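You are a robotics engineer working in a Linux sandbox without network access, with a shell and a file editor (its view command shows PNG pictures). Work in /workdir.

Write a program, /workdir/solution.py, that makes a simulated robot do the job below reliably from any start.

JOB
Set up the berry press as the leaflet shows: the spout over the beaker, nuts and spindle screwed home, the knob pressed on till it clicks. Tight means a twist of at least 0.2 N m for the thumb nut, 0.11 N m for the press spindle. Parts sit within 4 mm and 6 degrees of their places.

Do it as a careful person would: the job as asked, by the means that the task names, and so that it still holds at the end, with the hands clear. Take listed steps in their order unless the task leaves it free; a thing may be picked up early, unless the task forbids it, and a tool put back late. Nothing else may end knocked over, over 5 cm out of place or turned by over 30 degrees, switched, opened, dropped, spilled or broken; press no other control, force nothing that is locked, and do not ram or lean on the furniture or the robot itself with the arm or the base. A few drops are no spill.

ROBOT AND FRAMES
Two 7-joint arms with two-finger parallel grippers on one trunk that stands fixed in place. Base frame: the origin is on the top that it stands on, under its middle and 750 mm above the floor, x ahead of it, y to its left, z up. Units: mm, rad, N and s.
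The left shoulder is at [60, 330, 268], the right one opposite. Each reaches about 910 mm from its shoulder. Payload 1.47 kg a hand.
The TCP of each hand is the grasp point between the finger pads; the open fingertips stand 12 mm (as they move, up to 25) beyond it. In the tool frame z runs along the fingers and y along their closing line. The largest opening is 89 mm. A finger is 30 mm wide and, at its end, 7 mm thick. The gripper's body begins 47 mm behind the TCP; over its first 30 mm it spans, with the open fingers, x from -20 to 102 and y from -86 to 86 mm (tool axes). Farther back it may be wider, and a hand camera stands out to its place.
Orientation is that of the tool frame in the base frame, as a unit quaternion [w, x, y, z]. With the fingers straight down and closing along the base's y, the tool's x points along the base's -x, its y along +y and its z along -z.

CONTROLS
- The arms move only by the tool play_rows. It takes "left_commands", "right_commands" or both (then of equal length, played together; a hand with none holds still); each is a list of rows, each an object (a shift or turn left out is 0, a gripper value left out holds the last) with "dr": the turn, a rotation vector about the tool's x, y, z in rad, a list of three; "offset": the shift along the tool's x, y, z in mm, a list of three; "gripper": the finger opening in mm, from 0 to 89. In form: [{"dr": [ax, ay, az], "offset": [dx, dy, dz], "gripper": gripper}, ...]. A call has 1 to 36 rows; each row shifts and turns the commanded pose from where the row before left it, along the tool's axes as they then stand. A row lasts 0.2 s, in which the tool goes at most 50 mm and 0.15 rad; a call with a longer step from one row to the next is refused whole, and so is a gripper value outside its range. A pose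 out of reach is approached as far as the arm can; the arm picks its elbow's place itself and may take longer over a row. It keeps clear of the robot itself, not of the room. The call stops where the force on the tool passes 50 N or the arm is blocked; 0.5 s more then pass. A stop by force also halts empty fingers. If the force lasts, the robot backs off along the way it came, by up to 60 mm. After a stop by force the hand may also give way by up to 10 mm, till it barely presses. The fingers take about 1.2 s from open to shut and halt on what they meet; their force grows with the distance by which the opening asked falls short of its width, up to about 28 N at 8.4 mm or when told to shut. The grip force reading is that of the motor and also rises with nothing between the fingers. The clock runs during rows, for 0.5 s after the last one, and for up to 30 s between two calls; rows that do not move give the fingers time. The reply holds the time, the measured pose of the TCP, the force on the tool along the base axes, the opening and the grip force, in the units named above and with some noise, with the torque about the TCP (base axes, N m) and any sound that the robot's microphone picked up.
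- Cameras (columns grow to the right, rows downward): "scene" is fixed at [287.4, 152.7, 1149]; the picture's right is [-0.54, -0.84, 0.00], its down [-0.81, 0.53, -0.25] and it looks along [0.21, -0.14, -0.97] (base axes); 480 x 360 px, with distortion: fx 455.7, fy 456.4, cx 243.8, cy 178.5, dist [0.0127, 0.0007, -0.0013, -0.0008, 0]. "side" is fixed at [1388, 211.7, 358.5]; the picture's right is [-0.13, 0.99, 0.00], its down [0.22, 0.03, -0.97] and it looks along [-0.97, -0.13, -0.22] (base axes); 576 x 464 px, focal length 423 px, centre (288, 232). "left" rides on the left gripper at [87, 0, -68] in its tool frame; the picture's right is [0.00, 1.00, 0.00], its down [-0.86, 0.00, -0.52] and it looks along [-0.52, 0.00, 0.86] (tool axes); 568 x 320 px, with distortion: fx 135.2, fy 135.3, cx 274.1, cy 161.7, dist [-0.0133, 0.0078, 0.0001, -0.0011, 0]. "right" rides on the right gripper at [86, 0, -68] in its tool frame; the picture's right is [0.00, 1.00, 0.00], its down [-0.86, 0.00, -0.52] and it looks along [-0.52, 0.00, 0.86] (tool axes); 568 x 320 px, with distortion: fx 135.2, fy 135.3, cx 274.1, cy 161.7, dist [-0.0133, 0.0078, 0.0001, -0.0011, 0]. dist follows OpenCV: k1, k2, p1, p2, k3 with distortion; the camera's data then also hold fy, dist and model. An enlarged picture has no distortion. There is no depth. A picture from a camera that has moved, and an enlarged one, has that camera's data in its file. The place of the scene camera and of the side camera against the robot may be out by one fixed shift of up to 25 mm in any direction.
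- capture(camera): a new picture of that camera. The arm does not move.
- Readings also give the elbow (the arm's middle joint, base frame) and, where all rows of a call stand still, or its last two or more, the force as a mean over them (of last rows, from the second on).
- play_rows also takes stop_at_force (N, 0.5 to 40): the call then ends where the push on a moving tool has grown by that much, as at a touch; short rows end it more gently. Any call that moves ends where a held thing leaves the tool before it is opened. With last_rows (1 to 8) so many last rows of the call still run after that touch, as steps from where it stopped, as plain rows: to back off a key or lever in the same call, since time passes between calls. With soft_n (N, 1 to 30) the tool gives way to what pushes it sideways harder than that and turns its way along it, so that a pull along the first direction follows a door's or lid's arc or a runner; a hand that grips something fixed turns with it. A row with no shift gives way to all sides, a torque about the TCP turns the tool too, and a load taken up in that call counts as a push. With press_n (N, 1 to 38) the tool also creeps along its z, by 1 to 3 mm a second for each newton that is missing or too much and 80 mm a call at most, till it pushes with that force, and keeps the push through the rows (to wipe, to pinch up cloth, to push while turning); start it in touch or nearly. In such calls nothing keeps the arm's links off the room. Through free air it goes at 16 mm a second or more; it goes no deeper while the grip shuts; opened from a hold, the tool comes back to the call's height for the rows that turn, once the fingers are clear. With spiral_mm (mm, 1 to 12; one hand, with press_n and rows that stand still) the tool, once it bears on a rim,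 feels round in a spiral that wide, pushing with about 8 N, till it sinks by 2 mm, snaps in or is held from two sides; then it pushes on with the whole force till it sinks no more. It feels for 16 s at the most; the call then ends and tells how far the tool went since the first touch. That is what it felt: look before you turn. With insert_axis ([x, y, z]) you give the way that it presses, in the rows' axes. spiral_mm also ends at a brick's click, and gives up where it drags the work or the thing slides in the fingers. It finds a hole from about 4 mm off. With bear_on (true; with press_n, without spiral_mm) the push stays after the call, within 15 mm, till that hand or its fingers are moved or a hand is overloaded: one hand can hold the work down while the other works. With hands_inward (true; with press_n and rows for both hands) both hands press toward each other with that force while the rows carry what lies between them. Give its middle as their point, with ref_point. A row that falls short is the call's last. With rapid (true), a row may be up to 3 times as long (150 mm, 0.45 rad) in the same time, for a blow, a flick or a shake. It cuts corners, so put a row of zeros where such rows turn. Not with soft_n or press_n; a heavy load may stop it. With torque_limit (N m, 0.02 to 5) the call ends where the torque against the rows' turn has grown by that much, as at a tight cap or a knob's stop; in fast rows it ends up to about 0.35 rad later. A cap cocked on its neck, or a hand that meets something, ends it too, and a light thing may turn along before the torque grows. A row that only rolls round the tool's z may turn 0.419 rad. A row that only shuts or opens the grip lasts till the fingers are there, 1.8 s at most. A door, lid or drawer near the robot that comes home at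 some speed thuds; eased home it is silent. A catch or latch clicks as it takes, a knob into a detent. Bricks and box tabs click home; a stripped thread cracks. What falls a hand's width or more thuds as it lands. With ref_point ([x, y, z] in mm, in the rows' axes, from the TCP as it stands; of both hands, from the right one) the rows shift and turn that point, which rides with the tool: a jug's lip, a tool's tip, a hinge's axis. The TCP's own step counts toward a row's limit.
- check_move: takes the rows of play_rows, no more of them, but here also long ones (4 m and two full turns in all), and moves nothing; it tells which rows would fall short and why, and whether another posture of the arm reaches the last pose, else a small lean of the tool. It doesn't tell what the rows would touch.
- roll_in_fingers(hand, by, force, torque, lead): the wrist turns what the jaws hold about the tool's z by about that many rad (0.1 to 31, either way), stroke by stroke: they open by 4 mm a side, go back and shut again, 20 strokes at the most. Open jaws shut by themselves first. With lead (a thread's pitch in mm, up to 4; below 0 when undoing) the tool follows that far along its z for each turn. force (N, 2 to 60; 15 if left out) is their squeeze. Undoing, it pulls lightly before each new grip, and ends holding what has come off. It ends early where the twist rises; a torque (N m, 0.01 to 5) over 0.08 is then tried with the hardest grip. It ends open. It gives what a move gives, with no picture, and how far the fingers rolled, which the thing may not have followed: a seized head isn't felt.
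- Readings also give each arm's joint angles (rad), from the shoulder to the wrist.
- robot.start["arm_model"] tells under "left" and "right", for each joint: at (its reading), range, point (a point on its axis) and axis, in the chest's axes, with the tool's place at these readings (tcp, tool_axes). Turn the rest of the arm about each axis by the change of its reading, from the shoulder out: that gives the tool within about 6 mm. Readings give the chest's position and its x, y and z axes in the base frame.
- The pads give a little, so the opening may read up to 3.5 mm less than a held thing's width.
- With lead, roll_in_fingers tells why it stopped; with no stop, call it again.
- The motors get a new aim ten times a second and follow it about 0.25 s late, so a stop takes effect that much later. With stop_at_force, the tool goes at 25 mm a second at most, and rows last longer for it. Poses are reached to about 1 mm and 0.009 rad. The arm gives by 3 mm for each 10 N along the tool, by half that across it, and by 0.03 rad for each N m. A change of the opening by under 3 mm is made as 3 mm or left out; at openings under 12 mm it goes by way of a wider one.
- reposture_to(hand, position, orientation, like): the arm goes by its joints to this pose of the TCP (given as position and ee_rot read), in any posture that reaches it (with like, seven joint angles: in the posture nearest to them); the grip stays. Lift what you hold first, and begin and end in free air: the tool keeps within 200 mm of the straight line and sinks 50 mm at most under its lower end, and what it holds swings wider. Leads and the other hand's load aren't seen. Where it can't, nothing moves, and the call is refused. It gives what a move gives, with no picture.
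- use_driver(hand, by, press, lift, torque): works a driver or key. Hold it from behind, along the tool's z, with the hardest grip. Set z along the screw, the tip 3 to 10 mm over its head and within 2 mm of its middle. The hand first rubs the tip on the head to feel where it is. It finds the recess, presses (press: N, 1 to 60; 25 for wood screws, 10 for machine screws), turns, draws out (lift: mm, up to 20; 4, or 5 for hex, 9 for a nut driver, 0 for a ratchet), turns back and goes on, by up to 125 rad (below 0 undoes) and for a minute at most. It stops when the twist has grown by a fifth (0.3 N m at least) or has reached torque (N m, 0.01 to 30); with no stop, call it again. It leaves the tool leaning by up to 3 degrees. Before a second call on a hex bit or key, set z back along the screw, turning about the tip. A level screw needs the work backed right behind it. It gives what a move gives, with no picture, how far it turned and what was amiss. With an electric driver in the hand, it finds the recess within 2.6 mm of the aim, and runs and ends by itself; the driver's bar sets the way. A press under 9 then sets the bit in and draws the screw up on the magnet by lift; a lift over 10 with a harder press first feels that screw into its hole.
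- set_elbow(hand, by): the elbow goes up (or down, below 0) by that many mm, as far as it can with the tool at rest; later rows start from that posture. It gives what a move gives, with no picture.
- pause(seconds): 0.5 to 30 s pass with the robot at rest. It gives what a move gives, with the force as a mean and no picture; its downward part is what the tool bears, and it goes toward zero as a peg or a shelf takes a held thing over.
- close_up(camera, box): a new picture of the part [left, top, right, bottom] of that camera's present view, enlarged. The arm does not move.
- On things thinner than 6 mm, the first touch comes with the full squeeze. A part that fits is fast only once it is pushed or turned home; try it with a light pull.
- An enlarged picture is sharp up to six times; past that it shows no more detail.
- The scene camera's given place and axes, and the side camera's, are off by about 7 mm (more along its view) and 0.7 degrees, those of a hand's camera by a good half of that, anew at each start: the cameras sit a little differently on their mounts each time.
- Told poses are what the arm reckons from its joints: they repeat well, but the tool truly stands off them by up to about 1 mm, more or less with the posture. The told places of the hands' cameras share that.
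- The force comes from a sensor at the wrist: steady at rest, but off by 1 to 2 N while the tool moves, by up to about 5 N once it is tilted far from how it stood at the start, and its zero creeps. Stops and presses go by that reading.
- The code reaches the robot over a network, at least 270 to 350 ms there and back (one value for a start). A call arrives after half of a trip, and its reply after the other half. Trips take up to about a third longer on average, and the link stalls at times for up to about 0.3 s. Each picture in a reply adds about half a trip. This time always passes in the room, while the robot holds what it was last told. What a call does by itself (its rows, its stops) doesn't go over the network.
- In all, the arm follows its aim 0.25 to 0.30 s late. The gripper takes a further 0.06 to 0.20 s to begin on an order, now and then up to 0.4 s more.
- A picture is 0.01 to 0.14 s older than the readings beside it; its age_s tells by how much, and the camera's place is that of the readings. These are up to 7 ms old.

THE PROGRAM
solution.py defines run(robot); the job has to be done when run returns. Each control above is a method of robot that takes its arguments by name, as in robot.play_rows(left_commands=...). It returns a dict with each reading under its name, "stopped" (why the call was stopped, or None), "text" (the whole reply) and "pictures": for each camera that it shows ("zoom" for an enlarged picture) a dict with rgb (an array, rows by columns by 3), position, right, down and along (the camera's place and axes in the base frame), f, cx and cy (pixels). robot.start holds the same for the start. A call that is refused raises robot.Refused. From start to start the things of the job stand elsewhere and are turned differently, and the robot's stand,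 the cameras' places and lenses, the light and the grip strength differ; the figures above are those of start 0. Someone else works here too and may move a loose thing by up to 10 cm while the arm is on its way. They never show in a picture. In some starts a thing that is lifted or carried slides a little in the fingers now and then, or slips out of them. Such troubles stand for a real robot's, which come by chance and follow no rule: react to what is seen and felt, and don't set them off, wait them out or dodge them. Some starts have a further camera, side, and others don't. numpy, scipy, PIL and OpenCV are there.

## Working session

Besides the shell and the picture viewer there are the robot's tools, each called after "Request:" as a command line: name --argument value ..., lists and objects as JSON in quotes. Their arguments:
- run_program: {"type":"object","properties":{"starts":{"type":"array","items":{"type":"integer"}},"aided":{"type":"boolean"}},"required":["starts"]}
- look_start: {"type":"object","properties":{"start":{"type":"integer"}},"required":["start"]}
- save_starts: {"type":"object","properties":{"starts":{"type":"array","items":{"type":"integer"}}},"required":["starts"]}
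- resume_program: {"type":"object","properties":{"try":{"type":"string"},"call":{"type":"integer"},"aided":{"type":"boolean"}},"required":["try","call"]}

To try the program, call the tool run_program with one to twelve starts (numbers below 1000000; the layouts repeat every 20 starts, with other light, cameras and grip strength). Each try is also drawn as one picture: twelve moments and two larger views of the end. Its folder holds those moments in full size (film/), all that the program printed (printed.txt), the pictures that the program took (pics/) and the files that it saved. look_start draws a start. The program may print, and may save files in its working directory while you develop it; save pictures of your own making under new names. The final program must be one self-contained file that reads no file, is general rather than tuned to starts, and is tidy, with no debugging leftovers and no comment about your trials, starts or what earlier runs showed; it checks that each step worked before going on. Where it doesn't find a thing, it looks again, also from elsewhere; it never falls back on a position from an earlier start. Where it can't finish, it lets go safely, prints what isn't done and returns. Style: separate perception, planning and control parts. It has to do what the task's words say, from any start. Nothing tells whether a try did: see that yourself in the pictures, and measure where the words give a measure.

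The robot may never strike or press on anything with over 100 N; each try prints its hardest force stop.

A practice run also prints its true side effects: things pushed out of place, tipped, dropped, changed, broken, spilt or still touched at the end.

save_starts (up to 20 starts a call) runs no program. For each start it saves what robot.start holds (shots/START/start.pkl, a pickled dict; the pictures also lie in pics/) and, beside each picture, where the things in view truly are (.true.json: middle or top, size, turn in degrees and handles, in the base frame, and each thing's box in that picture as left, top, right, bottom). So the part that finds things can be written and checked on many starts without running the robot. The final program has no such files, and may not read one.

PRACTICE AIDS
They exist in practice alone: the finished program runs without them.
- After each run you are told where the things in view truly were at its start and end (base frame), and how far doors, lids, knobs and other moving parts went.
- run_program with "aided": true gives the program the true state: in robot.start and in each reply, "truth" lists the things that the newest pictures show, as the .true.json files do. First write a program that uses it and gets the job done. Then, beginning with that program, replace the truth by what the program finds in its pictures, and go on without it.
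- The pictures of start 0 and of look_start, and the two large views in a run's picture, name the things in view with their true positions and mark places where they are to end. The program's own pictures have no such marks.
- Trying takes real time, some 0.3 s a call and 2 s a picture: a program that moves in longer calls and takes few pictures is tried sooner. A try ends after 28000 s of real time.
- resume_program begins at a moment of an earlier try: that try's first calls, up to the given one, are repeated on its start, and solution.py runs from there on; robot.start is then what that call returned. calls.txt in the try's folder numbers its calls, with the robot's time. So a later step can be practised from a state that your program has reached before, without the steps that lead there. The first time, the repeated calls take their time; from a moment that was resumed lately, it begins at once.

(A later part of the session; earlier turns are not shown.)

View /workdir/tmp/a.png

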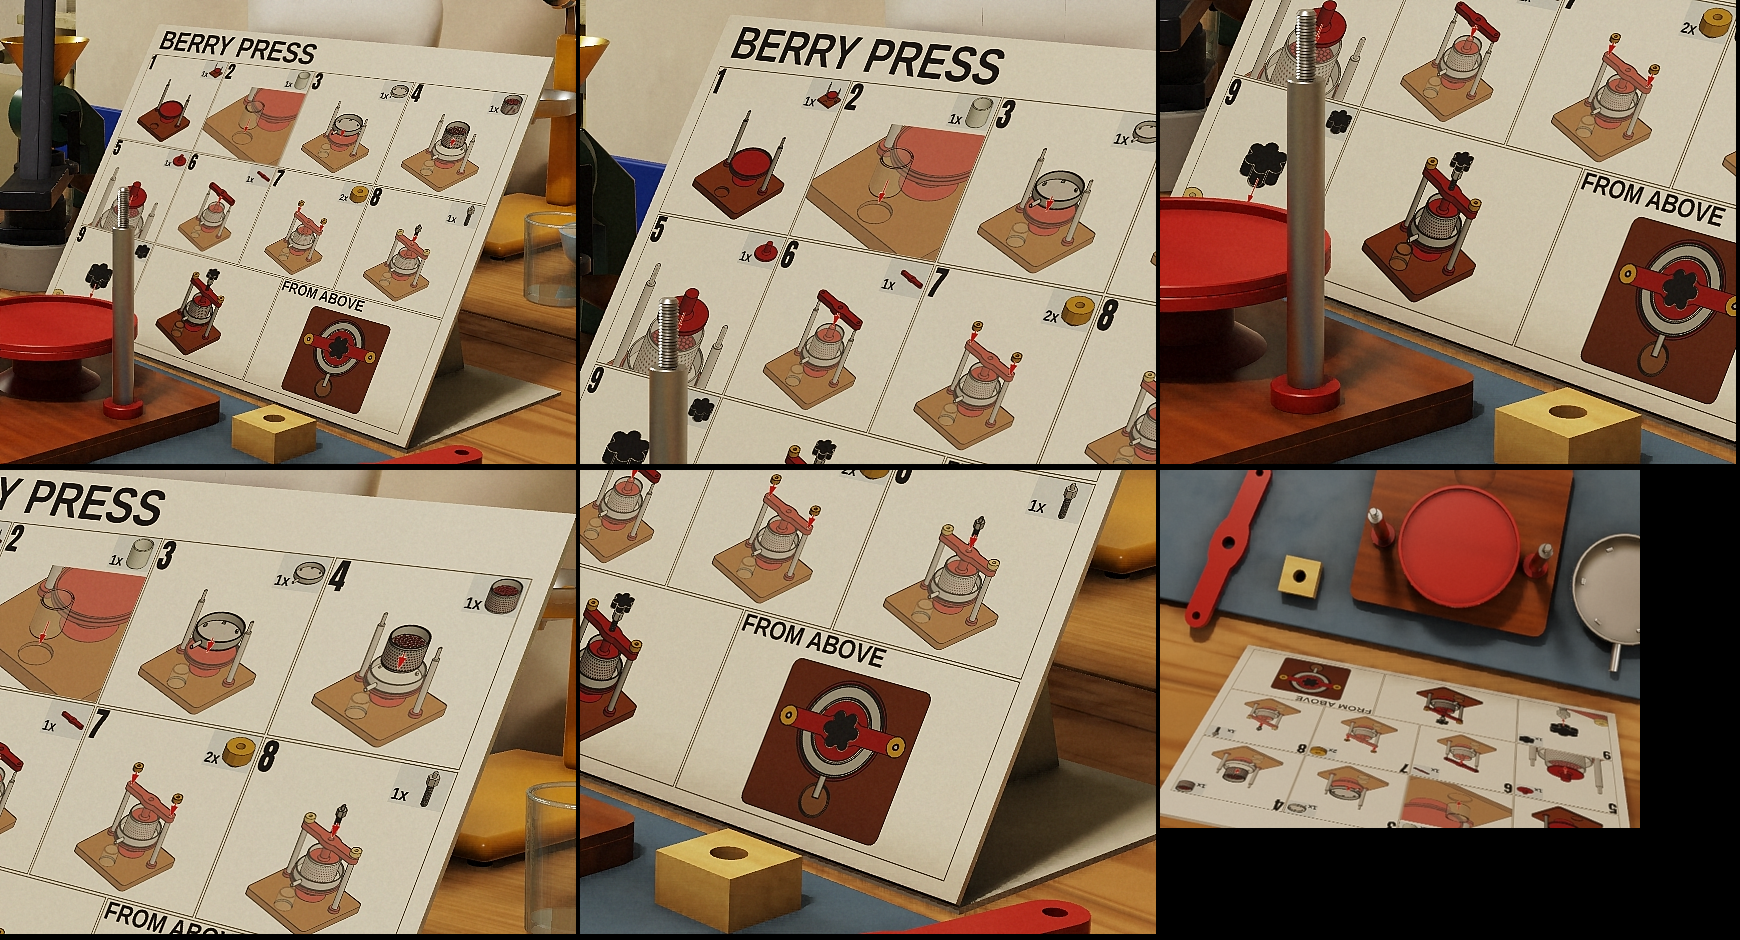

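View /workdir/tmp/b.png

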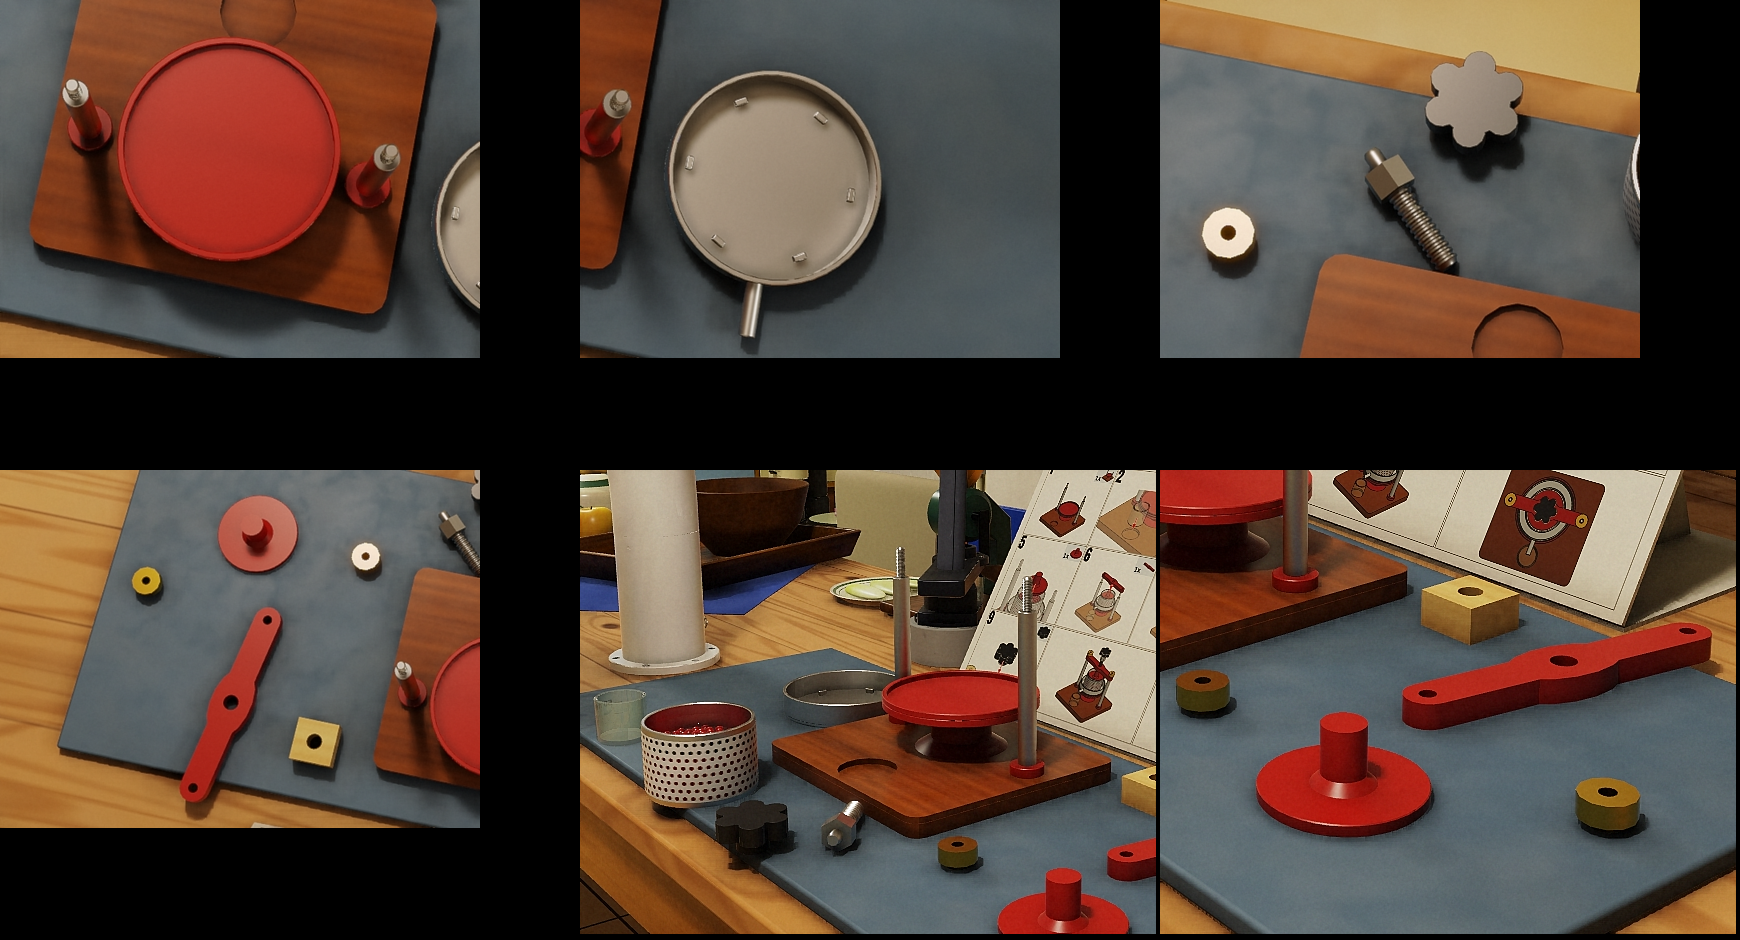

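```bash
cd /workdir; python3 -c "
import json,glob,pickle,collections
import numpy as np
D=collections.defaultdict(list)
for i in range(20):
    s=pickle.load(open(f'shots/{i}/start.pkl','rb'))
    print(i,s['left_position'],s['right_position'],s['left_ee_rot'],s['right_ee_rot'], s['chest position'], s['arm_model']['left']['point'][0], s['arm_model']['right']['point'][0],list(s['pictures']), s['pictures']['scene']['position'], s['pictures']['scene']['f'], s['pictures']['left']['f'],s['pictures']['left']['rgb'].shape)
    t=json.load(open(f'shots/{i}/pics/000_scene.true.json'))
    for x in t['things']: D[x['name']].append((i,x))
for k,v in D.items():
    print(k)
    if k in ('juice beaker','juice pan','currant basket','pressing plate','cross beam','thumb nut','press spindle','star knob'):
      for i,x in v: print('  ',i,x['centre'],x.get('size'),x.get('yaw'),x.get('tilt'),x.get('foot_top_z'))
"
```

```text
0 [334.0, 622.0, 334.8] [549.9, -330.4, 335.7] [0.0, 0.0, 1.0, 0.0] [0.001, 0.001, 1.0, 0.0] [0.1, 0.0, 268.1] [60.0, 330.0, 0.0] [60.0, -330.0, 0.0] ['scene', 'right', 'left', 'side'] [ 287.4  152.7 1149. ] 455.7 135.2 (320, 568, 3)
1 [357.9, 159.3, 368.6] [665.2, -329.5, 216.5] [0.001, 0.0, 1.0, -0.001] [0.001, -0.001, 1.0, -0.001] [0.2, -0.1, 268.0] [60.0, 330.0, 0.0] [60.0, -330.0, 0.0] ['scene', 'right', 'left', 'side'] [ 661.4 -157.9 1083. ] 375.7 135.2 (320, 568, 3)
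2 [412.5, 209.6, 300.0] [549.8, -330.7, 299.9] [0.0, 0.0, 1.0, 0.0] [0.001, 0.001, 1.0, 0.0] [-0.0, -0.0, 268.1] [60.0, 330.0, 0.0] [60.0, -330.0, 0.0] ['scene', 'right', 'left', 'side'] [ 817.7 -114.5 1030.4] 466.2 135.2 (320, 568, 3)
3 [382.7, 82.5, 287.7] [434.2, -330.2, 288.4] [0.0, 0.0, 1.0, 0.0] [0.001, 0.003, 1.0, 0.001] [0.0, -0.0, 268.2] [60.0, 330.0, 0.0] [60.0, -330.0, 0.0] ['scene', 'right', 'left', 'side'] [ 679.   -97.6 1087.2] 357.8 135.2 (320, 568, 3)
4 [331.9, 207.2, 361.6] [549.2, -329.9, 216.0] [0.0, 0.001, 1.0, 0.0] [0.0, 0.0, 1.0, 0.0] [0.0, 0.1, 268.1] [60.0, 330.0, 0.0] [60.0, -330.0, 0.0] ['scene', 'right', 'left', 'side'] [ 605.1 -325.  1043.8] 439.7 135.2 (320, 568, 3)
5 [410.7, 213.3, 282.1] [549.6, -330.3, 281.9] [0.0, 0.0, 1.0, 0.0] [0.0, 0.001, 1.0, 0.0] [0.1, 0.0, 267.8] [60.0, 330.0, 0.0] [60.0, -330.0, 0.0] ['scene', 'right', 'left', 'side'] [ 715.9 -238.5 1046.5] 412.3 135.2 (320, 568, 3)
6 [352.6, 171.8, 327.4] [549.8, -330.3, 327.8] [0.0, -0.001, 1.0, 0.0] [0.001, 0.001, 1.0, -0.001] [0.1, -0.0, 268.1] [60.0, 330.0, 0.0] [60.0, -330.0, 0.0] ['scene', 'right', 'left', 'side'] [ 410.2 -358.6 1063. ] 348.0 135.2 (320, 568, 3)
7 [377.3, 267.4, 355.5] [665.5, -330.1, 215.8] [0.0, 0.0, 1.0, 0.0] [0.0, 0.0, 1.0, 0.0] [-0.0, 0.2, 268.0] [60.0, 330.0, 0.0] [60.0, -330.0, 0.0] ['scene', 'right', 'left', 'side'] [ 764.3  -58.4 1058.1] 355.9 135.2 (320, 568, 3)
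8 [335.7, 201.4, 342.8] [665.0, -329.6, 216.3] [0.0, 0.0, 1.0, 0.0] [0.0, 0.0, 1.0, 0.0] [-0.2, -0.0, 268.0] [60.0, 330.0, 0.0] [60.0, -330.0, 0.0] ['scene', 'right', 'left', 'side'] [ 676.3  -65.2 1062.4] 439.2 135.2 (320, 568, 3)
9 [370.1, 277.8, 309.2] [433.8, -330.0, 309.2] [0.0, -0.001, 1.0, 0.0] [0.001, 0.0, 1.0, -0.001] [-0.1, 0.1, 267.9] [60.0, 330.0, 0.0] [60.0, -330.0, 0.0] ['scene', 'right', 'left', 'side'] [ 570.9 -213.6 1059.9] 408.6 135.2 (320, 568, 3)
10 [353.5, 167.9, 325.8] [549.6, -330.1, 325.6] [-0.001, -0.002, 1.0, -0.001] [0.0, 0.001, 1.0, 0.002] [-0.1, -0.1, 268.1] [60.0, 330.0, 0.0] [60.0, -330.0, 0.0] ['scene', 'right', 'left', 'side'] [ 789.6    9.8 1095.8] 395.5 135.2 (320, 568, 3)
11 [406.1, 220.8, 285.7] [549.8, -330.1, 285.7] [0.0, 0.001, 1.0, 0.001] [0.001, 0.0, 1.0, 0.0] [0.1, 0.1, 268.2] [60.0, 330.0, 0.0] [60.0, -330.0, 0.0] ['scene', 'right', 'left', 'side'] [ 543.5   71.2 1111. ] 346.4 135.2 (320, 568, 3)
12 [350.5, 175.5, 346.5] [549.6, -330.1, 346.8] [0.0, 0.0, 1.0, 0.0] [0.001, 0.001, 1.0, 0.0] [0.1, 0.0, 268.0] [60.0, 330.0, 0.0] [60.0, -330.0, 0.0] ['scene', 'right', 'left', 'side'] [ 668.5 -133.  1058.7] 400.3 135.2 (320, 568, 3)
13 [416.5, 201.2, 308.6] [550.2, -330.3, 309.1] [-0.001, 0.0, 1.0, 0.0] [0.001, 0.001, 1.0, 0.0] [-0.1, -0.0, 267.9] [60.0, 330.0, 0.0] [60.0, -330.0, 0.0] ['scene', 'right', 'left', 'side'] [ 855.1 -166.5 1062.7] 402.9 135.2 (320, 568, 3)
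14 [408.9, 217.0, 282.3] [433.7, -329.9, 282.2] [0.0, 0.0, 1.0, 0.0] [0.0, 0.0, 1.0, 0.0] [-0.0, -0.1, 267.8] [60.0, 330.0, 0.0] [60.0, -330.0, 0.0] ['scene', 'right', 'left', 'side'] [ 730.   -13.9 1037.5] 384.2 135.2 (320, 568, 3)
15 [401.4, 229.9, 307.0] [549.6, -330.6, 307.0] [0.0, 0.0, 1.0, 0.0] [0.001, 0.001, 1.0, 0.0] [0.0, -0.0, 268.0] [60.0, 330.0, 0.0] [60.0, -330.0, 0.0] ['scene', 'right', 'left', 'side'] [ 849.6  -67.6 1012.3] 352.4 135.2 (320, 568, 3)
16 [359.5, 596.2, 347.9] [549.2, -330.5, 347.8] [0.0, 0.0, 1.0, 0.0] [0.0, 0.001, 1.0, -0.002] [0.1, 0.1, 268.0] [60.0, 330.0, 0.0] [60.0, -330.0, 0.0] ['scene', 'right', 'left', 'side'] [ 533.  -236.6 1118.1] 466.6 135.2 (320, 568, 3)
17 [344.0, 187.1, 364.3] [665.6, -330.5, 216.0] [0.0, 0.0, 1.0, 0.0] [0.002, 0.0, 1.0, -0.001] [-0.1, 0.1, 268.0] [60.0, 330.0, 0.0] [60.0, -330.0, 0.0] ['scene', 'right', 'left', 'side'] [ 785.3   21.  1052. ] 383.2 135.2 (320, 568, 3)
18 [426.2, 179.7, 298.8] [549.8, -330.4, 299.0] [0.0, 0.0, 1.0, 0.0] [0.001, 0.001, 1.0, 0.0] [-0.0, -0.1, 268.0] [60.0, 330.0, 0.0] [60.0, -330.0, 0.0] ['scene', 'right', 'left', 'side'] [ 803.8  -59.3 1093.2] 412.5 135.2 (320, 568, 3)
19 [348.4, 178.9, 365.5] [665.1, -330.3, 215.6] [0.0, 0.0, 1.0, 0.0] [-0.001, 0.0, 1.0, 0.0] [-0.1, 0.1, 268.0] [60.0, 330.0, 0.0] [60.0, -330.0, 0.0] ['scene', 'right', 'left', 'side'] [ 776.4 -167.3 1073.6] 419.5 135.2 (320, 568, 3)
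juice beaker
   0 [366.0, -248.0, 32.0] [46.0, 46.0, 40.0] -33.0 0 [12.0, 52.0]
   1 [486.0, -123.0, 32.0] [46.0, 46.0, 40.0] -179.0 0 [12.0, 52.0]
   2 [327.0, -189.0, 32.0] [46.0, 46.0, 40.0] 127.0 0 [12.0, 52.0]
   3 [355.0, -187.0, 32.0] [46.0, 46.0, 40.0] -18.0 0 [12.0, 52.0]
   4 [355.0, -216.0, 32.0] [46.0, 46.0, 40.0] 55.0 0 [12.0, 52.0]
   5 [127.0, -202.0, 32.0] [46.0, 46.0, 40.0] -166.0 0 [12.0, 52.0]
   6 [313.0, -187.0, 32.0] [46.0, 46.0, 40.0] -168.0 0 [12.0, 52.0]
   7 [579.0, -47.0, 32.0] [46.0, 46.0, 40.0] -151.0 0 [12.0, 52.0]
   8 [173.0, -124.0, 32.0] [46.0, 46.0, 40.0] -58.0 0 [12.0, 52.0]
   9 [177.0, -190.0, 32.0] [46.0, 46.0, 40.0] -138.0 0 [12.0, 52.0]
   10 [148.0, -185.0, 32.0] [46.0, 46.0, 40.0] 3.0 0 [12.0, 52.0]
   11 [466.0, -105.0, 32.0] [46.0, 46.0, 40.0] -23.0 0 [12.0, 52.0]
   12 [565.0, -56.0, 32.0] [46.0, 46.0, 40.0] -34.0 0 [12.0, 52.0]
   13 [489.0, -96.0, 32.0] [46.0, 46.0, 40.0] 43.0 0 [12.0, 52.0]
   14 [466.0, -98.0, 32.0] [46.0, 46.0, 40.0] -38.0 0 [12.0, 52.0]
   15 [325.0, -311.0, 32.0] [46.0, 46.0, 40.0] -38.0 0 [12.0, 52.0]
   16 [303.0, -182.0, 32.0] [46.0, 46.0, 40.0] -174.0 0 [12.0, 52.0]
   17 [559.0, -9.0, 32.0] [46.0, 46.0, 40.0] -82.0 0 [12.0, 52.0]
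   18 [386.0, -255.0, 32.0] [46.0, 46.0, 40.0] 163.0 0 [12.0, 52.0]
   19 [462.0, -103.0, 32.0] [46.0, 46.0, 40.0] 26.0 0 [12.0, 52.0]
juice pan
   0 [245.0, -53.0, 24.0] [124.0, 154.0, 24.0] -135.0 0 [12.0, 36.0]
   1 [224.0, -314.0, 24.0] [124.0, 154.0, 24.0] -40.0 0 [12.0, 36.0]
   2 [125.0, -103.0, 24.0] [124.0, 154.0, 24.0] -48.0 0 [12.0, 36.0]
   3 [271.0, -87.0, 24.0] [124.0, 154.0, 24.0] -125.0 0 [12.0, 36.0]
   4 [119.0, -124.0, 24.0] [124.0, 154.0, 24.0] -144.0 0 [12.0, 36.0]
   5 [233.0, -71.0, 24.0] [124.0, 154.0, 24.0] 45.0 0 [12.0, 36.0]
   6 [233.0, -71.0, 24.0] [124.0, 154.0, 24.0] 45.0 0 [12.0, 36.0]
   7 [136.0, -158.0, 24.0] [124.0, 154.0, 24.0] 128.0 0 [12.0, 36.0]
   8 [269.0, -35.0, 24.0] [124.0, 154.0, 24.0] 45.0 0 [12.0, 36.0]
   9 [233.0, -71.0, 24.0] [124.0, 154.0, 24.0] 45.0 0 [12.0, 36.0]
   10 [233.0, -71.0, 24.0] [124.0, 154.0, 24.0] 45.0 0 [12.0, 36.0]
   11 [233.0, -71.0, 24.0] [124.0, 154.0, 24.0] 45.0 0 [12.0, 36.0]
   12 [171.0, -120.0, 24.0] [124.0, 154.0, 24.0] -52.0 0 [12.0, 36.0]
   13 [280.0, -99.0, 24.0] [124.0, 154.0, 24.0] 34.0 0 [12.0, 36.0]
   14 [149.0, -127.0, 24.0] [124.0, 154.0, 24.0] -45.0 0 [12.0, 36.0]
   15 [233.0, -71.0, 24.0] [124.0, 154.0, 24.0] 45.0 0 [12.0, 36.0]
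   16 [233.0, -71.0, 24.0] [124.0, 154.0, 24.0] 45.0 0 [12.0, 36.0]
   17 [233.0, -71.0, 24.0] [124.0, 154.0, 24.0] 45.0 0 [12.0, 36.0]
   18 [233.0, -71.0, 24.0] [124.0, 154.0, 24.0] 45.0 0 [12.0, 36.0]
   19 [158.0, -203.0, 24.0] [124.0, 154.0, 24.0] -16.0 0 [12.0, 36.0]
currant basket
   0 [479.0, -131.0, 42.0] [90.0, 88.0, 60.0] -125.0 0 [12.0, 72.0]
   1 [151.0, -186.0, 42.0] [90.0, 88.0, 60.0] 59.0 0 [12.0, 72.0]
   2 [247.0, -319.0, 42.0] [90.0, 88.0, 60.0] 57.0 0 [12.0, 72.0]
   3 [168.0, -228.0, 42.0] [90.0, 88.0, 60.0] 90.0 0 [12.0, 72.0]
   4 [253.0, -30.0, 42.0] [90.0, 88.0, 60.0] -39.0 0 [12.0, 72.0]
   5 [380.0, -220.0, 42.0] [90.0, 88.0, 60.0] -100.0 0 [12.0, 72.0]
   6 [152.0, -203.0, 42.0] [90.0, 88.0, 60.0] -36.0 0 [12.0, 72.0]
   7 [270.0, -290.0, 42.0] [90.0, 88.0, 60.0] -148.0 0 [12.0, 72.0]
   8 [342.0, -240.0, 42.0] [90.0, 88.0, 60.0] 14.0 0 [12.0, 72.0]
   9 [226.0, -293.0, 42.0] [90.0, 88.0, 60.0] 149.0 0 [12.0, 72.0]
   10 [235.0, -320.0, 42.0] [90.0, 88.0, 60.0] -101.0 0 [12.0, 72.0]
   11 [316.0, -309.0, 42.0] [90.0, 88.0, 60.0] 139.0 0 [12.0, 72.0]
   12 [281.0, -247.0, 42.0] [90.0, 88.0, 60.0] 44.0 0 [12.0, 72.0]
   13 [252.0, -296.0, 42.0] [90.0, 88.0, 60.0] 90.0 0 [12.0, 72.0]
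   14 [344.0, -153.0, 42.0] [90.0, 88.0, 60.0] -121.0 0 [12.0, 72.0]
   15 [130.0, -206.0, 42.0] [90.0, 88.0, 60.0] -78.0 0 [12.0, 72.0]
   16 [163.0, -193.0, 42.0] [90.0, 88.0, 60.0] -159.0 0 [12.0, 72.0]
   17 [235.0, -274.0, 42.0] [90.0, 88.0, 60.0] -129.0 0 [12.0, 72.0]
   18 [260.0, -314.0, 42.0] [90.0, 88.0, 60.0] -110.0 0 [12.0, 72.0]
   19 [310.0, -314.0, 42.0] [90.0, 88.0, 60.0] -165.0 0 [12.0, 72.0]
pressing plate
   0 [686.0, 177.0, 30.0] [81.0, 79.0, 36.0] -23.0 0 [12.0, 48.0]
   1 [805.0, 197.0, 30.0] [81.0, 79.0, 36.0] 157.0 0 [12.0, 48.0]
   2 [733.0, 187.0, 30.0] [81.0, 79.0, 36.0] -47.0 0 [12.0, 48.0]
   3 [659.0, 61.0, 30.0] [81.0, 79.0, 36.0] 23.0 0 [12.0, 48.0]
   4 [552.0, 180.0, 30.0] [81.0, 79.0, 36.0] 94.0 0 [12.0, 48.0]
   5 [788.0, 220.0, 30.0] [81.0, 79.0, 36.0] -82.0 0 [12.0, 48.0]
   6 [764.0, 138.0, 30.0] [81.0, 79.0, 36.0] -76.0 0 [12.0, 48.0]
   7 [795.0, 171.0, 30.0] [81.0, 79.0, 36.0] 65.0 0 [12.0, 48.0]
   8 [767.0, 146.0, 30.0] [81.0, 79.0, 36.0] 142.0 0 [12.0, 48.0]
   9 [715.0, 293.0, 30.0] [81.0, 79.0, 36.0] 92.0 0 [12.0, 48.0]
   10 [776.0, 176.0, 30.0] [81.0, 79.0, 36.0] -114.0 0 [12.0, 48.0]
   11 [779.0, 220.0, 30.0] [81.0, 79.0, 36.0] -18.0 0 [12.0, 48.0]
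   12 [758.0, 127.0, 30.0] [81.0, 79.0, 36.0] 121.0 0 [12.0, 48.0]
   13 [721.0, 180.0, 30.0] [81.0, 79.0, 36.0] -35.0 0 [12.0, 48.0]
   14 [784.0, 183.0, 30.0] [81.0, 79.0, 36.0] -49.0 0 [12.0, 48.0]
   15 [729.0, 254.0, 30.0] [81.0, 79.0, 36.0] 122.0 0 [12.0, 48.0]
   16 [758.0, 199.0, 30.0] [81.0, 79.0, 36.0] -67.0 0 [12.0, 48.0]
   17 [767.0, 236.0, 30.0] [81.0, 79.0, 36.0] 61.0 0 [12.0, 48.0]
   18 [515.0, 344.0, 30.0] [81.0, 79.0, 36.0] -164.0 0 [12.0, 48.0]
   19 [620.0, -6.0, 30.0] [81.0, 79.0, 36.0] -52.0 0 [12.0, 48.0]
cross beam
   0 [549.0, 286.0, 19.0] [202.0, 39.0, 14.0] 126.0 0 [12.0, 26.0]
   1 [508.0, 327.0, 19.0] [202.0, 39.0, 14.0] -40.0 0 [12.0, 26.0]
   2 [590.0, 272.0, 19.0] [202.0, 39.0, 14.0] 135.0 0 [12.0, 26.0]
   3 [790.0, 207.0, 19.0] [202.0, 39.0, 14.0] -146.0 0 [12.0, 26.0]
   4 [583.0, 293.0, 19.0] [202.0, 39.0, 14.0] 130.0 0 [12.0, 26.0]
   5 [540.0, 356.0, 19.0] [202.0, 39.0, 14.0] -52.0 0 [12.0, 26.0]
   6 [620.0, 289.0, 19.0] [202.0, 39.0, 14.0] 82.0 0 [12.0, 26.0]
   7 [537.0, 320.0, 19.0] [202.0, 39.0, 14.0] 134.0 0 [12.0, 26.0]
   8 [564.0, 336.0, 19.0] [202.0, 39.0, 14.0] -47.0 0 [12.0, 26.0]
   9 [590.0, 272.0, 19.0] [202.0, 39.0, 14.0] 135.0 0 [12.0, 26.0]
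   10 [635.0, 327.0, 19.0] [202.0, 39.0, 14.0] 11.0 0 [12.0, 26.0]
   11 [538.0, 347.0, 19.0] [202.0, 39.0, 14.0] 39.0 0 [12.0, 26.0]
   12 [590.0, 272.0, 19.0] [202.0, 39.0, 14.0] 135.0 0 [12.0, 26.0]
   13 [617.0, 331.0, 19.0] [202.0, 39.0, 14.0] -171.0 0 [12.0, 26.0]
   14 [578.0, 228.0, 19.0] [202.0, 39.0, 14.0] -135.0 0 [12.0, 26.0]
   15 [590.0, 272.0, 19.0] [202.0, 39.0, 14.0] 135.0 0 [12.0, 26.0]
   16 [596.0, 299.0, 19.0] [202.0, 39.0, 14.0] -49.0 0 [12.0, 26.0]
   17 [523.0, 322.0, 19.0] [202.0, 39.0, 14.0] 149.0 0 [12.0, 26.0]
   18 [651.0, 351.0, 19.0] [202.0, 39.0, 14.0] 133.0 0 [12.0, 26.0]
   19 [628.0, 253.0, 19.0] [202.0, 39.0, 14.0] -44.0 0 [12.0, 26.0]
thumb nut
   0 [602.0, 98.0, 20.0] [28.0, 28.0, 16.0] 153.0 0 [12.0, 28.0]
   0 [701.0, 295.0, 20.0] [28.0, 28.0, 16.0] 25.0 0 [12.0, 28.0]
   1 [484.0, 187.0, 20.0] [28.0, 28.0, 16.0] 43.0 0 [12.0, 28.0]
   1 [711.0, 77.0, 20.0] [28.0, 28.0, 16.0] 116.0 0 [12.0, 28.0]
   2 [680.0, 262.0, 20.0] [28.0, 28.0, 16.0] 164.0 0 [12.0, 28.0]
   2 [496.0, 276.0, 20.0] [28.0, 28.0, 16.0] -15.0 0 [12.0, 28.0]
   3 [503.0, -72.0, 20.0] [28.0, 28.0, 16.0] -48.0 0 [12.0, 28.0]
   3 [535.0, -23.0, 20.0] [28.0, 28.0, 16.0] -160.0 0 [12.0, 28.0]
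   4 [481.0, -96.0, 20.0] [28.0, 28.0, 16.0] 148.0 0 [12.0, 28.0]
   4 [708.0, 285.0, 20.0] [28.0, 28.0, 16.0] 26.0 0 [12.0, 28.0]
   5 [503.0, -124.0, 20.0] [28.0, 28.0, 16.0] -40.0 0 [12.0, 28.0]
   5 [707.0, 286.0, 20.0] [28.0, 28.0, 16.0] 17.0 0 [12.0, 28.0]
   6 [439.0, -118.0, 20.0] [28.0, 28.0, 16.0] -118.0 0 [12.0, 28.0]
   6 [698.0, 62.0, 20.0] [28.0, 28.0, 16.0] 123.0 0 [12.0, 28.0]
   7 [544.0, 210.0, 20.0] [28.0, 28.0, 16.0] -9.0 0 [12.0, 28.0]
   7 [689.0, 69.0, 20.0] [28.0, 28.0, 16.0] 65.0 0 [12.0, 28.0]
   8 [617.0, 202.0, 20.0] [28.0, 28.0, 16.0] 158.0 0 [12.0, 28.0]
   8 [699.0, 352.0, 20.0] [28.0, 28.0, 16.0] 116.0 0 [12.0, 28.0]
   9 [718.0, 82.0, 20.0] [28.0, 28.0, 16.0] -81.0 0 [12.0, 28.0]
   9 [529.0, 236.0, 20.0] [28.0, 28.0, 16.0] -94.0 0 [12.0, 28.0]
   10 [584.0, 132.0, 20.0] [28.0, 28.0, 16.0] -60.0 0 [12.0, 28.0]
   10 [547.0, 220.0, 20.0] [28.0, 28.0, 16.0] -105.0 0 [12.0, 28.0]
   11 [639.0, 22.0, 20.0] [28.0, 28.0, 16.0] -76.0 0 [12.0, 28.0]
   11 [682.0, 148.0, 20.0] [28.0, 28.0, 16.0] 172.0 0 [12.0, 28.0]
   12 [631.0, 334.0, 20.0] [28.0, 28.0, 16.0] 101.0 0 [12.0, 28.0]
   12 [499.0, -139.0, 20.0] [28.0, 28.0, 16.0] -101.0 0 [12.0, 28.0]
   13 [409.0, -155.0, 20.0] [28.0, 28.0, 16.0] -92.0 0 [12.0, 28.0]
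   13 [587.0, 93.0, 20.0] [28.0, 28.0, 16.0] 12.0 0 [12.0, 28.0]
   14 [688.0, 46.0, 20.0] [28.0, 28.0, 16.0] 77.0 0 [12.0, 28.0]
   14 [696.0, 321.0, 20.0] [28.0, 28.0, 16.0] -66.0 0 [12.0, 28.0]
   15 [699.0, 74.0, 20.0] [28.0, 28.0, 16.0] 175.0 0 [12.0, 28.0]
   15 [670.0, 313.0, 20.0] [28.0, 28.0, 16.0] -52.0 0 [12.0, 28.0]
   16 [655.0, 152.0, 20.0] [28.0, 28.0, 16.0] 147.0 0 [12.0, 28.0]
   16 [573.0, 14.0, 20.0] [28.0, 28.0, 16.0] 65.0 0 [12.0, 28.0]
   17 [625.0, 337.0, 20.0] [28.0, 28.0, 16.0] -58.0 0 [12.0, 28.0]
   17 [499.0, -64.0, 20.0] [28.0, 28.0, 16.0] -87.0 0 [12.0, 28.0]
   18 [617.0, 229.0, 20.0] [28.0, 28.0, 16.0] 116.0 0 [12.0, 28.0]
   18 [517.0, 213.0, 20.0] [28.0, 28.0, 16.0] -168.0 0 [12.0, 28.0]
   19 [716.0, 293.0, 20.0] [28.0, 28.0, 16.0] -61.0 0 [12.0, 28.0]
   19 [555.0, -45.0, 20.0] [28.0, 28.0, 16.0] -41.0 0 [12.0, 28.0]
press spindle
   0 [561.0, 8.0, 22.0] [25.0, 22.0, 77.0] 91.0 85 [8.0, 36.0]
   1 [455.0, 276.0, 22.0] [25.0, 22.0, 77.0] 108.0 85 [8.0, 36.0]
   2 [655.0, 20.0, 22.0] [25.0, 22.0, 77.0] -16.0 85 [8.0, 36.0]
   3 [596.0, 133.0, 22.0] [25.0, 22.0, 77.0] -79.0 85 [8.0, 36.0]
   4 [603.0, 109.0, 22.0] [25.0, 22.0, 77.0] 90.0 85 [8.0, 36.0]
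   5 [477.0, 296.0, 22.0] [25.0, 22.0, 77.0] 135.0 85 [8.0, 36.0]
   6 [629.0, 138.0, 22.0] [25.0, 22.0, 77.0] 141.0 85 [8.0, 36.0]
   7 [571.0, 171.0, 22.0] [25.0, 22.0, 77.0] 57.0 85 [8.0, 36.0]
   8 [482.0, -67.0, 22.0] [25.0, 22.0, 77.0] -53.0 85 [8.0, 36.0]
   9 [602.0, -29.0, 22.0] [25.0, 22.0, 77.0] -47.0 85 [8.0, 36.0]
   10 [691.0, 114.0, 22.0] [25.0, 22.0, 77.0] -83.0 85 [8.0, 36.0]
   11 [660.0, 330.0, 22.0] [25.0, 22.0, 77.0] -47.0 85 [8.0, 36.0]
   12 [372.0, 198.0, 22.0] [25.0, 22.0, 77.0] 122.0 85 [8.0, 36.0]
   13 [528.0, 218.0, 22.0] [25.0, 22.0, 77.0] 174.0 85 [8.0, 36.0]
   14 [616.0, 43.0, 22.0] [25.0, 22.0, 77.0] -105.0 85 [8.0, 36.0]
   15 [326.0, 151.0, 22.0] [25.0, 22.0, 77.0] 104.0 84 [7.0, 36.0]
   16 [510.0, 224.0, 22.0] [25.0, 22.0, 77.0] 143.0 85 [8.0, 36.0]
   17 [333.0, 163.0, 22.0] [25.0, 22.0, 77.0] -35.0 85 [8.0, 36.0]
   18 [731.0, 173.0, 22.0] [25.0, 22.0, 77.0] 7.0 85 [8.0, 36.0]
   19 [639.0, 150.0, 22.0] [25.0, 22.0, 77.0] 158.0 85 [8.0, 36.0]
star knob
   0 [590.0, -52.0, 25.0] [52.0, 52.0, 26.0] -42.0 0 [12.0, 38.0]
   1 [651.0, 169.0, 25.0] [52.0, 52.0, 26.0] 122.0 0 [12.0, 38.0]
   2 [645.0, 331.0, 25.0] [52.0, 52.0, 26.0] -90.0 0 [12.0, 38.0]
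   3 [473.0, -136.0, 25.0] [52.0, 52.0, 26.0] 125.0 0 [12.0, 38.0]
   4 [636.0, 355.0, 25.0] [52.0, 52.0, 26.0] 163.0 0 [12.0, 38.0]
   5 [608.0, -8.0, 25.0] [52.0, 52.0, 26.0] -112.0 0 [12.0, 38.0]
   6 [534.0, 179.0, 25.0] [52.0, 52.0, 26.0] -63.0 0 [12.0, 38.0]
   7 [664.0, 312.0, 25.0] [52.0, 52.0, 26.0] 109.0 0 [12.0, 38.0]
   8 [612.0, -12.0, 25.0] [52.0, 52.0, 26.0] 80.0 0 [12.0, 38.0]
   9 [614.0, 363.0, 25.0] [52.0, 52.0, 26.0] 88.0 0 [12.0, 38.0]
   10 [561.0, -60.0, 25.0] [52.0, 52.0, 26.0] 121.0 0 [12.0, 38.0]
   11 [525.0, 188.0, 25.0] [52.0, 52.0, 26.0] -9.0 0 [12.0, 38.0]
   12 [544.0, 182.0, 25.0] [52.0, 52.0, 26.0] -37.0 0 [12.0, 38.0]
   13 [578.0, -39.0, 25.0] [52.0, 52.0, 26.0] -132.0 0 [12.0, 38.0]
   14 [571.0, -69.0, 25.0] [52.0, 52.0, 26.0] 80.0 0 [12.0, 38.0]
   15 [662.0, 20.0, 25.0] [52.0, 52.0, 26.0] -151.0 0 [12.0, 38.0]
   16 [541.0, -56.0, 25.0] [52.0, 52.0, 26.0] -44.0 0 [12.0, 38.0]
   17 [590.0, 147.0, 25.0] [52.0, 52.0, 26.0] 31.0 0 [12.0, 38.0]
   18 [482.0, -153.0, 25.0] [52.0, 52.0, 26.0] 28.0 0 [12.0, 38.0]
   19 [624.0, 354.0, 25.0] [52.0, 52.0, 26.0] 127.0 0 [12.0, 38.0]
nutcracker lever
spinner lid
spinner basket
salad spinner
nutcracker
walnut
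press leaflet
press stand
press work board
```

```bash
cd /workdir; python3 -c "
import json,glob,pickle,collections
for i in range(20):
  seen={}
  for c in ('scene','side','left','right'):
    t=json.load(open(f'shots/{i}/pics/000_{c}.true.json'))
    for x in t['things']:
      if x['name'] not in ('juice beaker','juice pan','currant basket','pressing plate','cross beam','thumb nut','press spindle','star knob'):
        x.pop('box',0); seen[x['name']]=x
  for k,x in seen.items():
    if k.startswith('press') or i in(0,1) or k not in ('nutcracker lever','spinner lid','spinner basket','salad spinner','nutcracker','walnut'): print(i,x)
"; python3 -c "
from PIL import Image
W=Image.new('RGB',(576*3,464*2))
for k,i in enumerate([1,2,3,6,11,15]):
    W.paste(Image.open(f'shots/{i}/pics/000_side.png'),((k%3)*576,(k//3)*464))
W.save('tmp/a.png')
"
```

```text
0 {'name': 'nutcracker lever', 'centre': [190.0, 723.0, 218.0], 'handles': [[185.0, 717.0, 303.0]], 'moves': 'turns', 'axis': [0.8, -0.6, 0.0], 'pivot': [198.0, 733.0, 70.0], 'now': 95.0, 'shut_open': [95.0, 0.0]}
0 {'name': 'spinner lid', 'centre': [503.0, 649.0, 156.0], 'handles': [[593.0, 560.0, 156.0]], 'moves': 'turns', 'axis': [-0.71, -0.71, 0.0], 'pivot': [412.0, 740.0, 155.0], 'now': -0.0, 'shut_open': [0.0, 100.0]}
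0 {'name': 'spinner basket', 'centre': [499.0, 654.0, 80.0], 'moves': 'turns', 'axis': [0.0, 0.0, 1.0], 'pivot': [499.0, 654.0, 50.0], 'now': -0.0, 'shut_open': [0.0, 360.0]}
0 {'name': 'salad spinner', 'centre': [500.0, 667.0, 79.0], 'size': [249.0, 239.0, 158.0], 'yaw': 45.0, 'tilt': 0, 'foot_top_z': [0.0, 158.0]}
0 {'name': 'nutcracker', 'centre': [269.0, 828.0, 41.0], 'size': [150.0, 340.0, 82.0], 'yaw': 143.0, 'tilt': 0, 'foot_top_z': [0.0, 82.0]}
0 {'name': 'walnut', 'centre': [62.0, 650.0, 20.0], 'size': [37.0, 32.0, 30.0], 'yaw': 47.0, 'tilt': 16, 'foot_top_z': [1.0, 40.0]}
1 {'name': 'press leaflet', 'centre': [226.0, 242.0, 133.0], 'size': [420.0, 193.0, 265.0], 'yaw': 46.0, 'tilt': 0, 'foot_top_z': [0.0, 265.0]}
1 {'name': 'press stand', 'centre': [414.0, 53.0, 101.0], 'size': [224.0, 204.0, 177.0], 'yaw': 45.0, 'tilt': 0, 'foot_top_z': [12.0, 189.0]}
1 {'name': 'press work board', 'centre': [435.0, 32.0, 17.0], 'size': [840.0, 350.0, 34.0], 'yaw': 45.0, 'tilt': 0, 'foot_top_z': [0.0, 34.0]}
2 {'name': 'press leaflet', 'centre': [245.0, 264.0, 133.0], 'size': [420.0, 193.0, 265.0], 'yaw': 46.0, 'tilt': 0, 'foot_top_z': [0.0, 265.0]}
2 {'name': 'press stand', 'centre': [414.0, 53.0, 101.0], 'size': [224.0, 204.0, 177.0], 'yaw': 45.0, 'tilt': 0, 'foot_top_z': [12.0, 189.0]}
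2 {'name': 'press work board', 'centre': [435.0, 32.0, 17.0], 'size': [840.0, 350.0, 34.0], 'yaw': 45.0, 'tilt': 0, 'foot_top_z': [0.0, 34.0]}
3 {'name': 'press stand', 'centre': [414.0, 53.0, 101.0], 'size': [224.0, 204.0, 177.0], 'yaw': 45.0, 'tilt': 0, 'foot_top_z': [12.0, 189.0]}
3 {'name': 'press work board', 'centre': [435.0, 32.0, 17.0], 'size': [840.0, 350.0, 34.0], 'yaw': 45.0, 'tilt': 0, 'foot_top_z': [0.0, 34.0]}
3 {'name': 'press leaflet', 'centre': [242.0, 262.0, 133.0], 'size': [420.0, 193.0, 265.0], 'yaw': 45.0, 'tilt': 0, 'foot_top_z': [0.0, 265.0]}
4 {'name': 'press leaflet', 'centre': [249.0, 267.0, 133.0], 'size': [420.0, 193.0, 265.0], 'yaw': 46.0, 'tilt': 0, 'foot_top_z': [0.0, 265.0]}
4 {'name': 'press stand', 'centre': [414.0, 53.0, 101.0], 'size': [224.0, 204.0, 177.0], 'yaw': 45.0, 'tilt': 0, 'foot_top_z': [12.0, 189.0]}
4 {'name': 'press work board', 'centre': [435.0, 32.0, 17.0], 'size': [840.0, 350.0, 34.0], 'yaw': 45.0, 'tilt': 0, 'foot_top_z': [0.0, 34.0]}
5 {'name': 'press leaflet', 'centre': [226.0, 242.0, 133.0], 'size': [420.0, 193.0, 265.0], 'yaw': 46.0, 'tilt': 0, 'foot_top_z': [0.0, 265.0]}
5 {'name': 'press stand', 'centre': [414.0, 53.0, 101.0], 'size': [224.0, 204.0, 177.0], 'yaw': 45.0, 'tilt': 0, 'foot_top_z': [12.0, 189.0]}
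5 {'name': 'press work board', 'centre': [435.0, 32.0, 17.0], 'size': [840.0, 350.0, 34.0], 'yaw': 45.0, 'tilt': 0, 'foot_top_z': [0.0, 34.0]}
6 {'name': 'press leaflet', 'centre': [226.0, 242.0, 133.0], 'size': [420.0, 193.0, 265.0], 'yaw': 46.0, 'tilt': 0, 'foot_top_z': [0.0, 265.0]}
6 {'name': 'press stand', 'centre': [414.0, 53.0, 101.0], 'size': [224.0, 204.0, 177.0], 'yaw': 45.0, 'tilt': 0, 'foot_top_z': [12.0, 189.0]}
6 {'name': 'press work board', 'centre': [435.0, 32.0, 17.0], 'size': [840.0, 350.0, 34.0], 'yaw': 45.0, 'tilt': 0, 'foot_top_z': [0.0, 34.0]}
7 {'name': 'press leaflet', 'centre': [226.0, 242.0, 133.0], 'size': [420.0, 193.0, 265.0], 'yaw': 46.0, 'tilt': 0, 'foot_top_z': [0.0, 265.0]}
7 {'name': 'press stand', 'centre': [414.0, 53.0, 101.0], 'size': [224.0, 204.0, 177.0], 'yaw': 45.0, 'tilt': 0, 'foot_top_z': [12.0, 189.0]}
7 {'name': 'press work board', 'centre': [435.0, 32.0, 17.0], 'size': [840.0, 350.0, 34.0], 'yaw': 45.0, 'tilt': 0, 'foot_top_z': [0.0, 34.0]}
8 {'name': 'press leaflet', 'centre': [250.0, 267.0, 133.0], 'size': [420.0, 193.0, 265.0], 'yaw': 47.0, 'tilt': 0, 'foot_top_z': [0.0, 265.0]}
8 {'name': 'press stand', 'centre': [449.0, 88.0, 101.0], 'size': [224.0, 204.0, 177.0], 'yaw': 45.0, 'tilt': 0, 'foot_top_z': [12.0, 189.0]}
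8 {'name': 'press work board', 'centre': [470.0, 67.0, 17.0], 'size': [840.0, 350.0, 34.0], 'yaw': 45.0, 'tilt': 0, 'foot_top_z': [0.0, 34.0]}
9 {'name': 'press leaflet', 'centre': [226.0, 242.0, 133.0], 'size': [420.0, 193.0, 265.0], 'yaw': 46.0, 'tilt': 0, 'foot_top_z': [0.0, 265.0]}
9 {'name': 'press stand', 'centre': [414.0, 53.0, 101.0], 'size': [224.0, 204.0, 177.0], 'yaw': 45.0, 'tilt': 0, 'foot_top_z': [12.0, 189.0]}
9 {'name': 'press work board', 'centre': [435.0, 32.0, 17.0], 'size': [840.0, 350.0, 34.0], 'yaw': 45.0, 'tilt': 0, 'foot_top_z': [0.0, 34.0]}
10 {'name': 'press leaflet', 'centre': [240.0, 257.0, 133.0], 'size': [420.0, 193.0, 265.0], 'yaw': 46.0, 'tilt': 0, 'foot_top_z': [0.0, 265.0]}
10 {'name': 'press stand', 'centre': [414.0, 53.0, 101.0], 'size': [224.0, 204.0, 177.0], 'yaw': 45.0, 'tilt': 0, 'foot_top_z': [12.0, 189.0]}
10 {'name': 'press work board', 'centre': [435.0, 32.0, 17.0], 'size': [840.0, 350.0, 34.0], 'yaw': 45.0, 'tilt': 0, 'foot_top_z': [0.0, 34.0]}
11 {'name': 'press leaflet', 'centre': [226.0, 242.0, 133.0], 'size': [420.0, 193.0, 265.0], 'yaw': 46.0, 'tilt': 0, 'foot_top_z': [0.0, 265.0]}
11 {'name': 'press stand', 'centre': [414.0, 53.0, 101.0], 'size': [224.0, 204.0, 177.0], 'yaw': 45.0, 'tilt': 0, 'foot_top_z': [12.0, 189.0]}
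11 {'name': 'press work board', 'centre': [435.0, 32.0, 17.0], 'size': [840.0, 350.0, 34.0], 'yaw': 45.0, 'tilt': 0, 'foot_top_z': [0.0, 34.0]}
12 {'name': 'press leaflet', 'centre': [226.0, 242.0, 133.0], 'size': [420.0, 193.0, 265.0], 'yaw': 46.0, 'tilt': 0, 'foot_top_z': [0.0, 265.0]}
12 {'name': 'press stand', 'centre': [414.0, 53.0, 101.0], 'size': [224.0, 204.0, 177.0], 'yaw': 45.0, 'tilt': 0, 'foot_top_z': [12.0, 189.0]}
12 {'name': 'press work board', 'centre': [435.0, 32.0, 17.0], 'size': [840.0, 350.0, 34.0], 'yaw': 45.0, 'tilt': 0, 'foot_top_z': [0.0, 34.0]}
13 {'name': 'press leaflet', 'centre': [226.0, 243.0, 133.0], 'size': [420.0, 193.0, 265.0], 'yaw': 46.0, 'tilt': 0, 'foot_top_z': [0.0, 265.0]}
13 {'name': 'press stand', 'centre': [414.0, 53.0, 101.0], 'size': [224.0, 204.0, 177.0], 'yaw': 45.0, 'tilt': 0, 'foot_top_z': [12.0, 189.0]}
13 {'name': 'press work board', 'centre': [435.0, 32.0, 17.0], 'size': [840.0, 350.0, 34.0], 'yaw': 45.0, 'tilt': 0, 'foot_top_z': [0.0, 34.0]}
14 {'name': 'press leaflet', 'centre': [226.0, 242.0, 133.0], 'size': [420.0, 193.0, 265.0], 'yaw': 46.0, 'tilt': 0, 'foot_top_z': [0.0, 265.0]}
14 {'name': 'press stand', 'centre': [414.0, 53.0, 101.0], 'size': [224.0, 204.0, 177.0], 'yaw': 45.0, 'tilt': 0, 'foot_top_z': [12.0, 189.0]}
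14 {'name': 'press work board', 'centre': [435.0, 32.0, 17.0], 'size': [840.0, 350.0, 34.0], 'yaw': 45.0, 'tilt': 0, 'foot_top_z': [0.0, 34.0]}
15 {'name': 'press leaflet', 'centre': [226.0, 242.0, 133.0], 'size': [420.0, 193.0, 265.0], 'yaw': 46.0, 'tilt': 0, 'foot_top_z': [0.0, 265.0]}
15 {'name': 'press stand', 'centre': [414.0, 53.0, 101.0], 'size': [224.0, 204.0, 177.0], 'yaw': 45.0, 'tilt': 0, 'foot_top_z': [12.0, 189.0]}
15 {'name': 'press work board', 'centre': [435.0, 32.0, 17.0], 'size': [840.0, 350.0, 34.0], 'yaw': 45.0, 'tilt': 0, 'foot_top_z': [0.0, 34.0]}
17 {'name': 'press leaflet', 'centre': [226.0, 242.0, 133.0], 'size': [420.0, 193.0, 265.0], 'yaw': 46.0, 'tilt': 0, 'foot_top_z': [0.0, 265.0]}
17 {'name': 'press stand', 'centre': [414.0, 53.0, 101.0], 'size': [224.0, 204.0, 177.0], 'yaw': 45.0, 'tilt': 0, 'foot_top_z': [12.0, 189.0]}
17 {'name': 'press work board', 'centre': [435.0, 32.0, 17.0], 'size': [840.0, 350.0, 34.0], 'yaw': 45.0, 'tilt': 0, 'foot_top_z': [0.0, 34.0]}
18 {'name': 'press stand', 'centre': [414.0, 53.0, 101.0], 'size': [224.0, 204.0, 177.0], 'yaw': 45.0, 'tilt': 0, 'foot_top_z': [12.0, 189.0]}
18 {'name': 'press leaflet', 'centre': [226.0, 242.0, 133.0], 'size': [420.0, 193.0, 265.0], 'yaw': 46.0, 'tilt': 0, 'foot_top_z': [0.0, 265.0]}
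18 {'name': 'press work board', 'centre': [435.0, 32.0, 17.0], 'size': [840.0, 350.0, 34.0], 'yaw': 45.0, 'tilt': 0, 'foot_top_z': [0.0, 34.0]}
19 {'name': 'press leaflet', 'centre': [226.0, 242.0, 133.0], 'size': [420.0, 193.0, 265.0], 'yaw': 46.0, 'tilt': 0, 'foot_top_z': [0.0, 265.0]}
19 {'name': 'press stand', 'centre': [414.0, 53.0, 101.0], 'size': [224.0, 204.0, 177.0], 'yaw': 45.0, 'tilt': 0, 'foot_top_z': [12.0, 189.0]}
19 {'name': 'press work board', 'centre': [435.0, 32.0, 17.0], 'size': [840.0, 350.0, 34.0], 'yaw': 45.0, 'tilt': 0, 'foot_top_z': [0.0, 34.0]}
```

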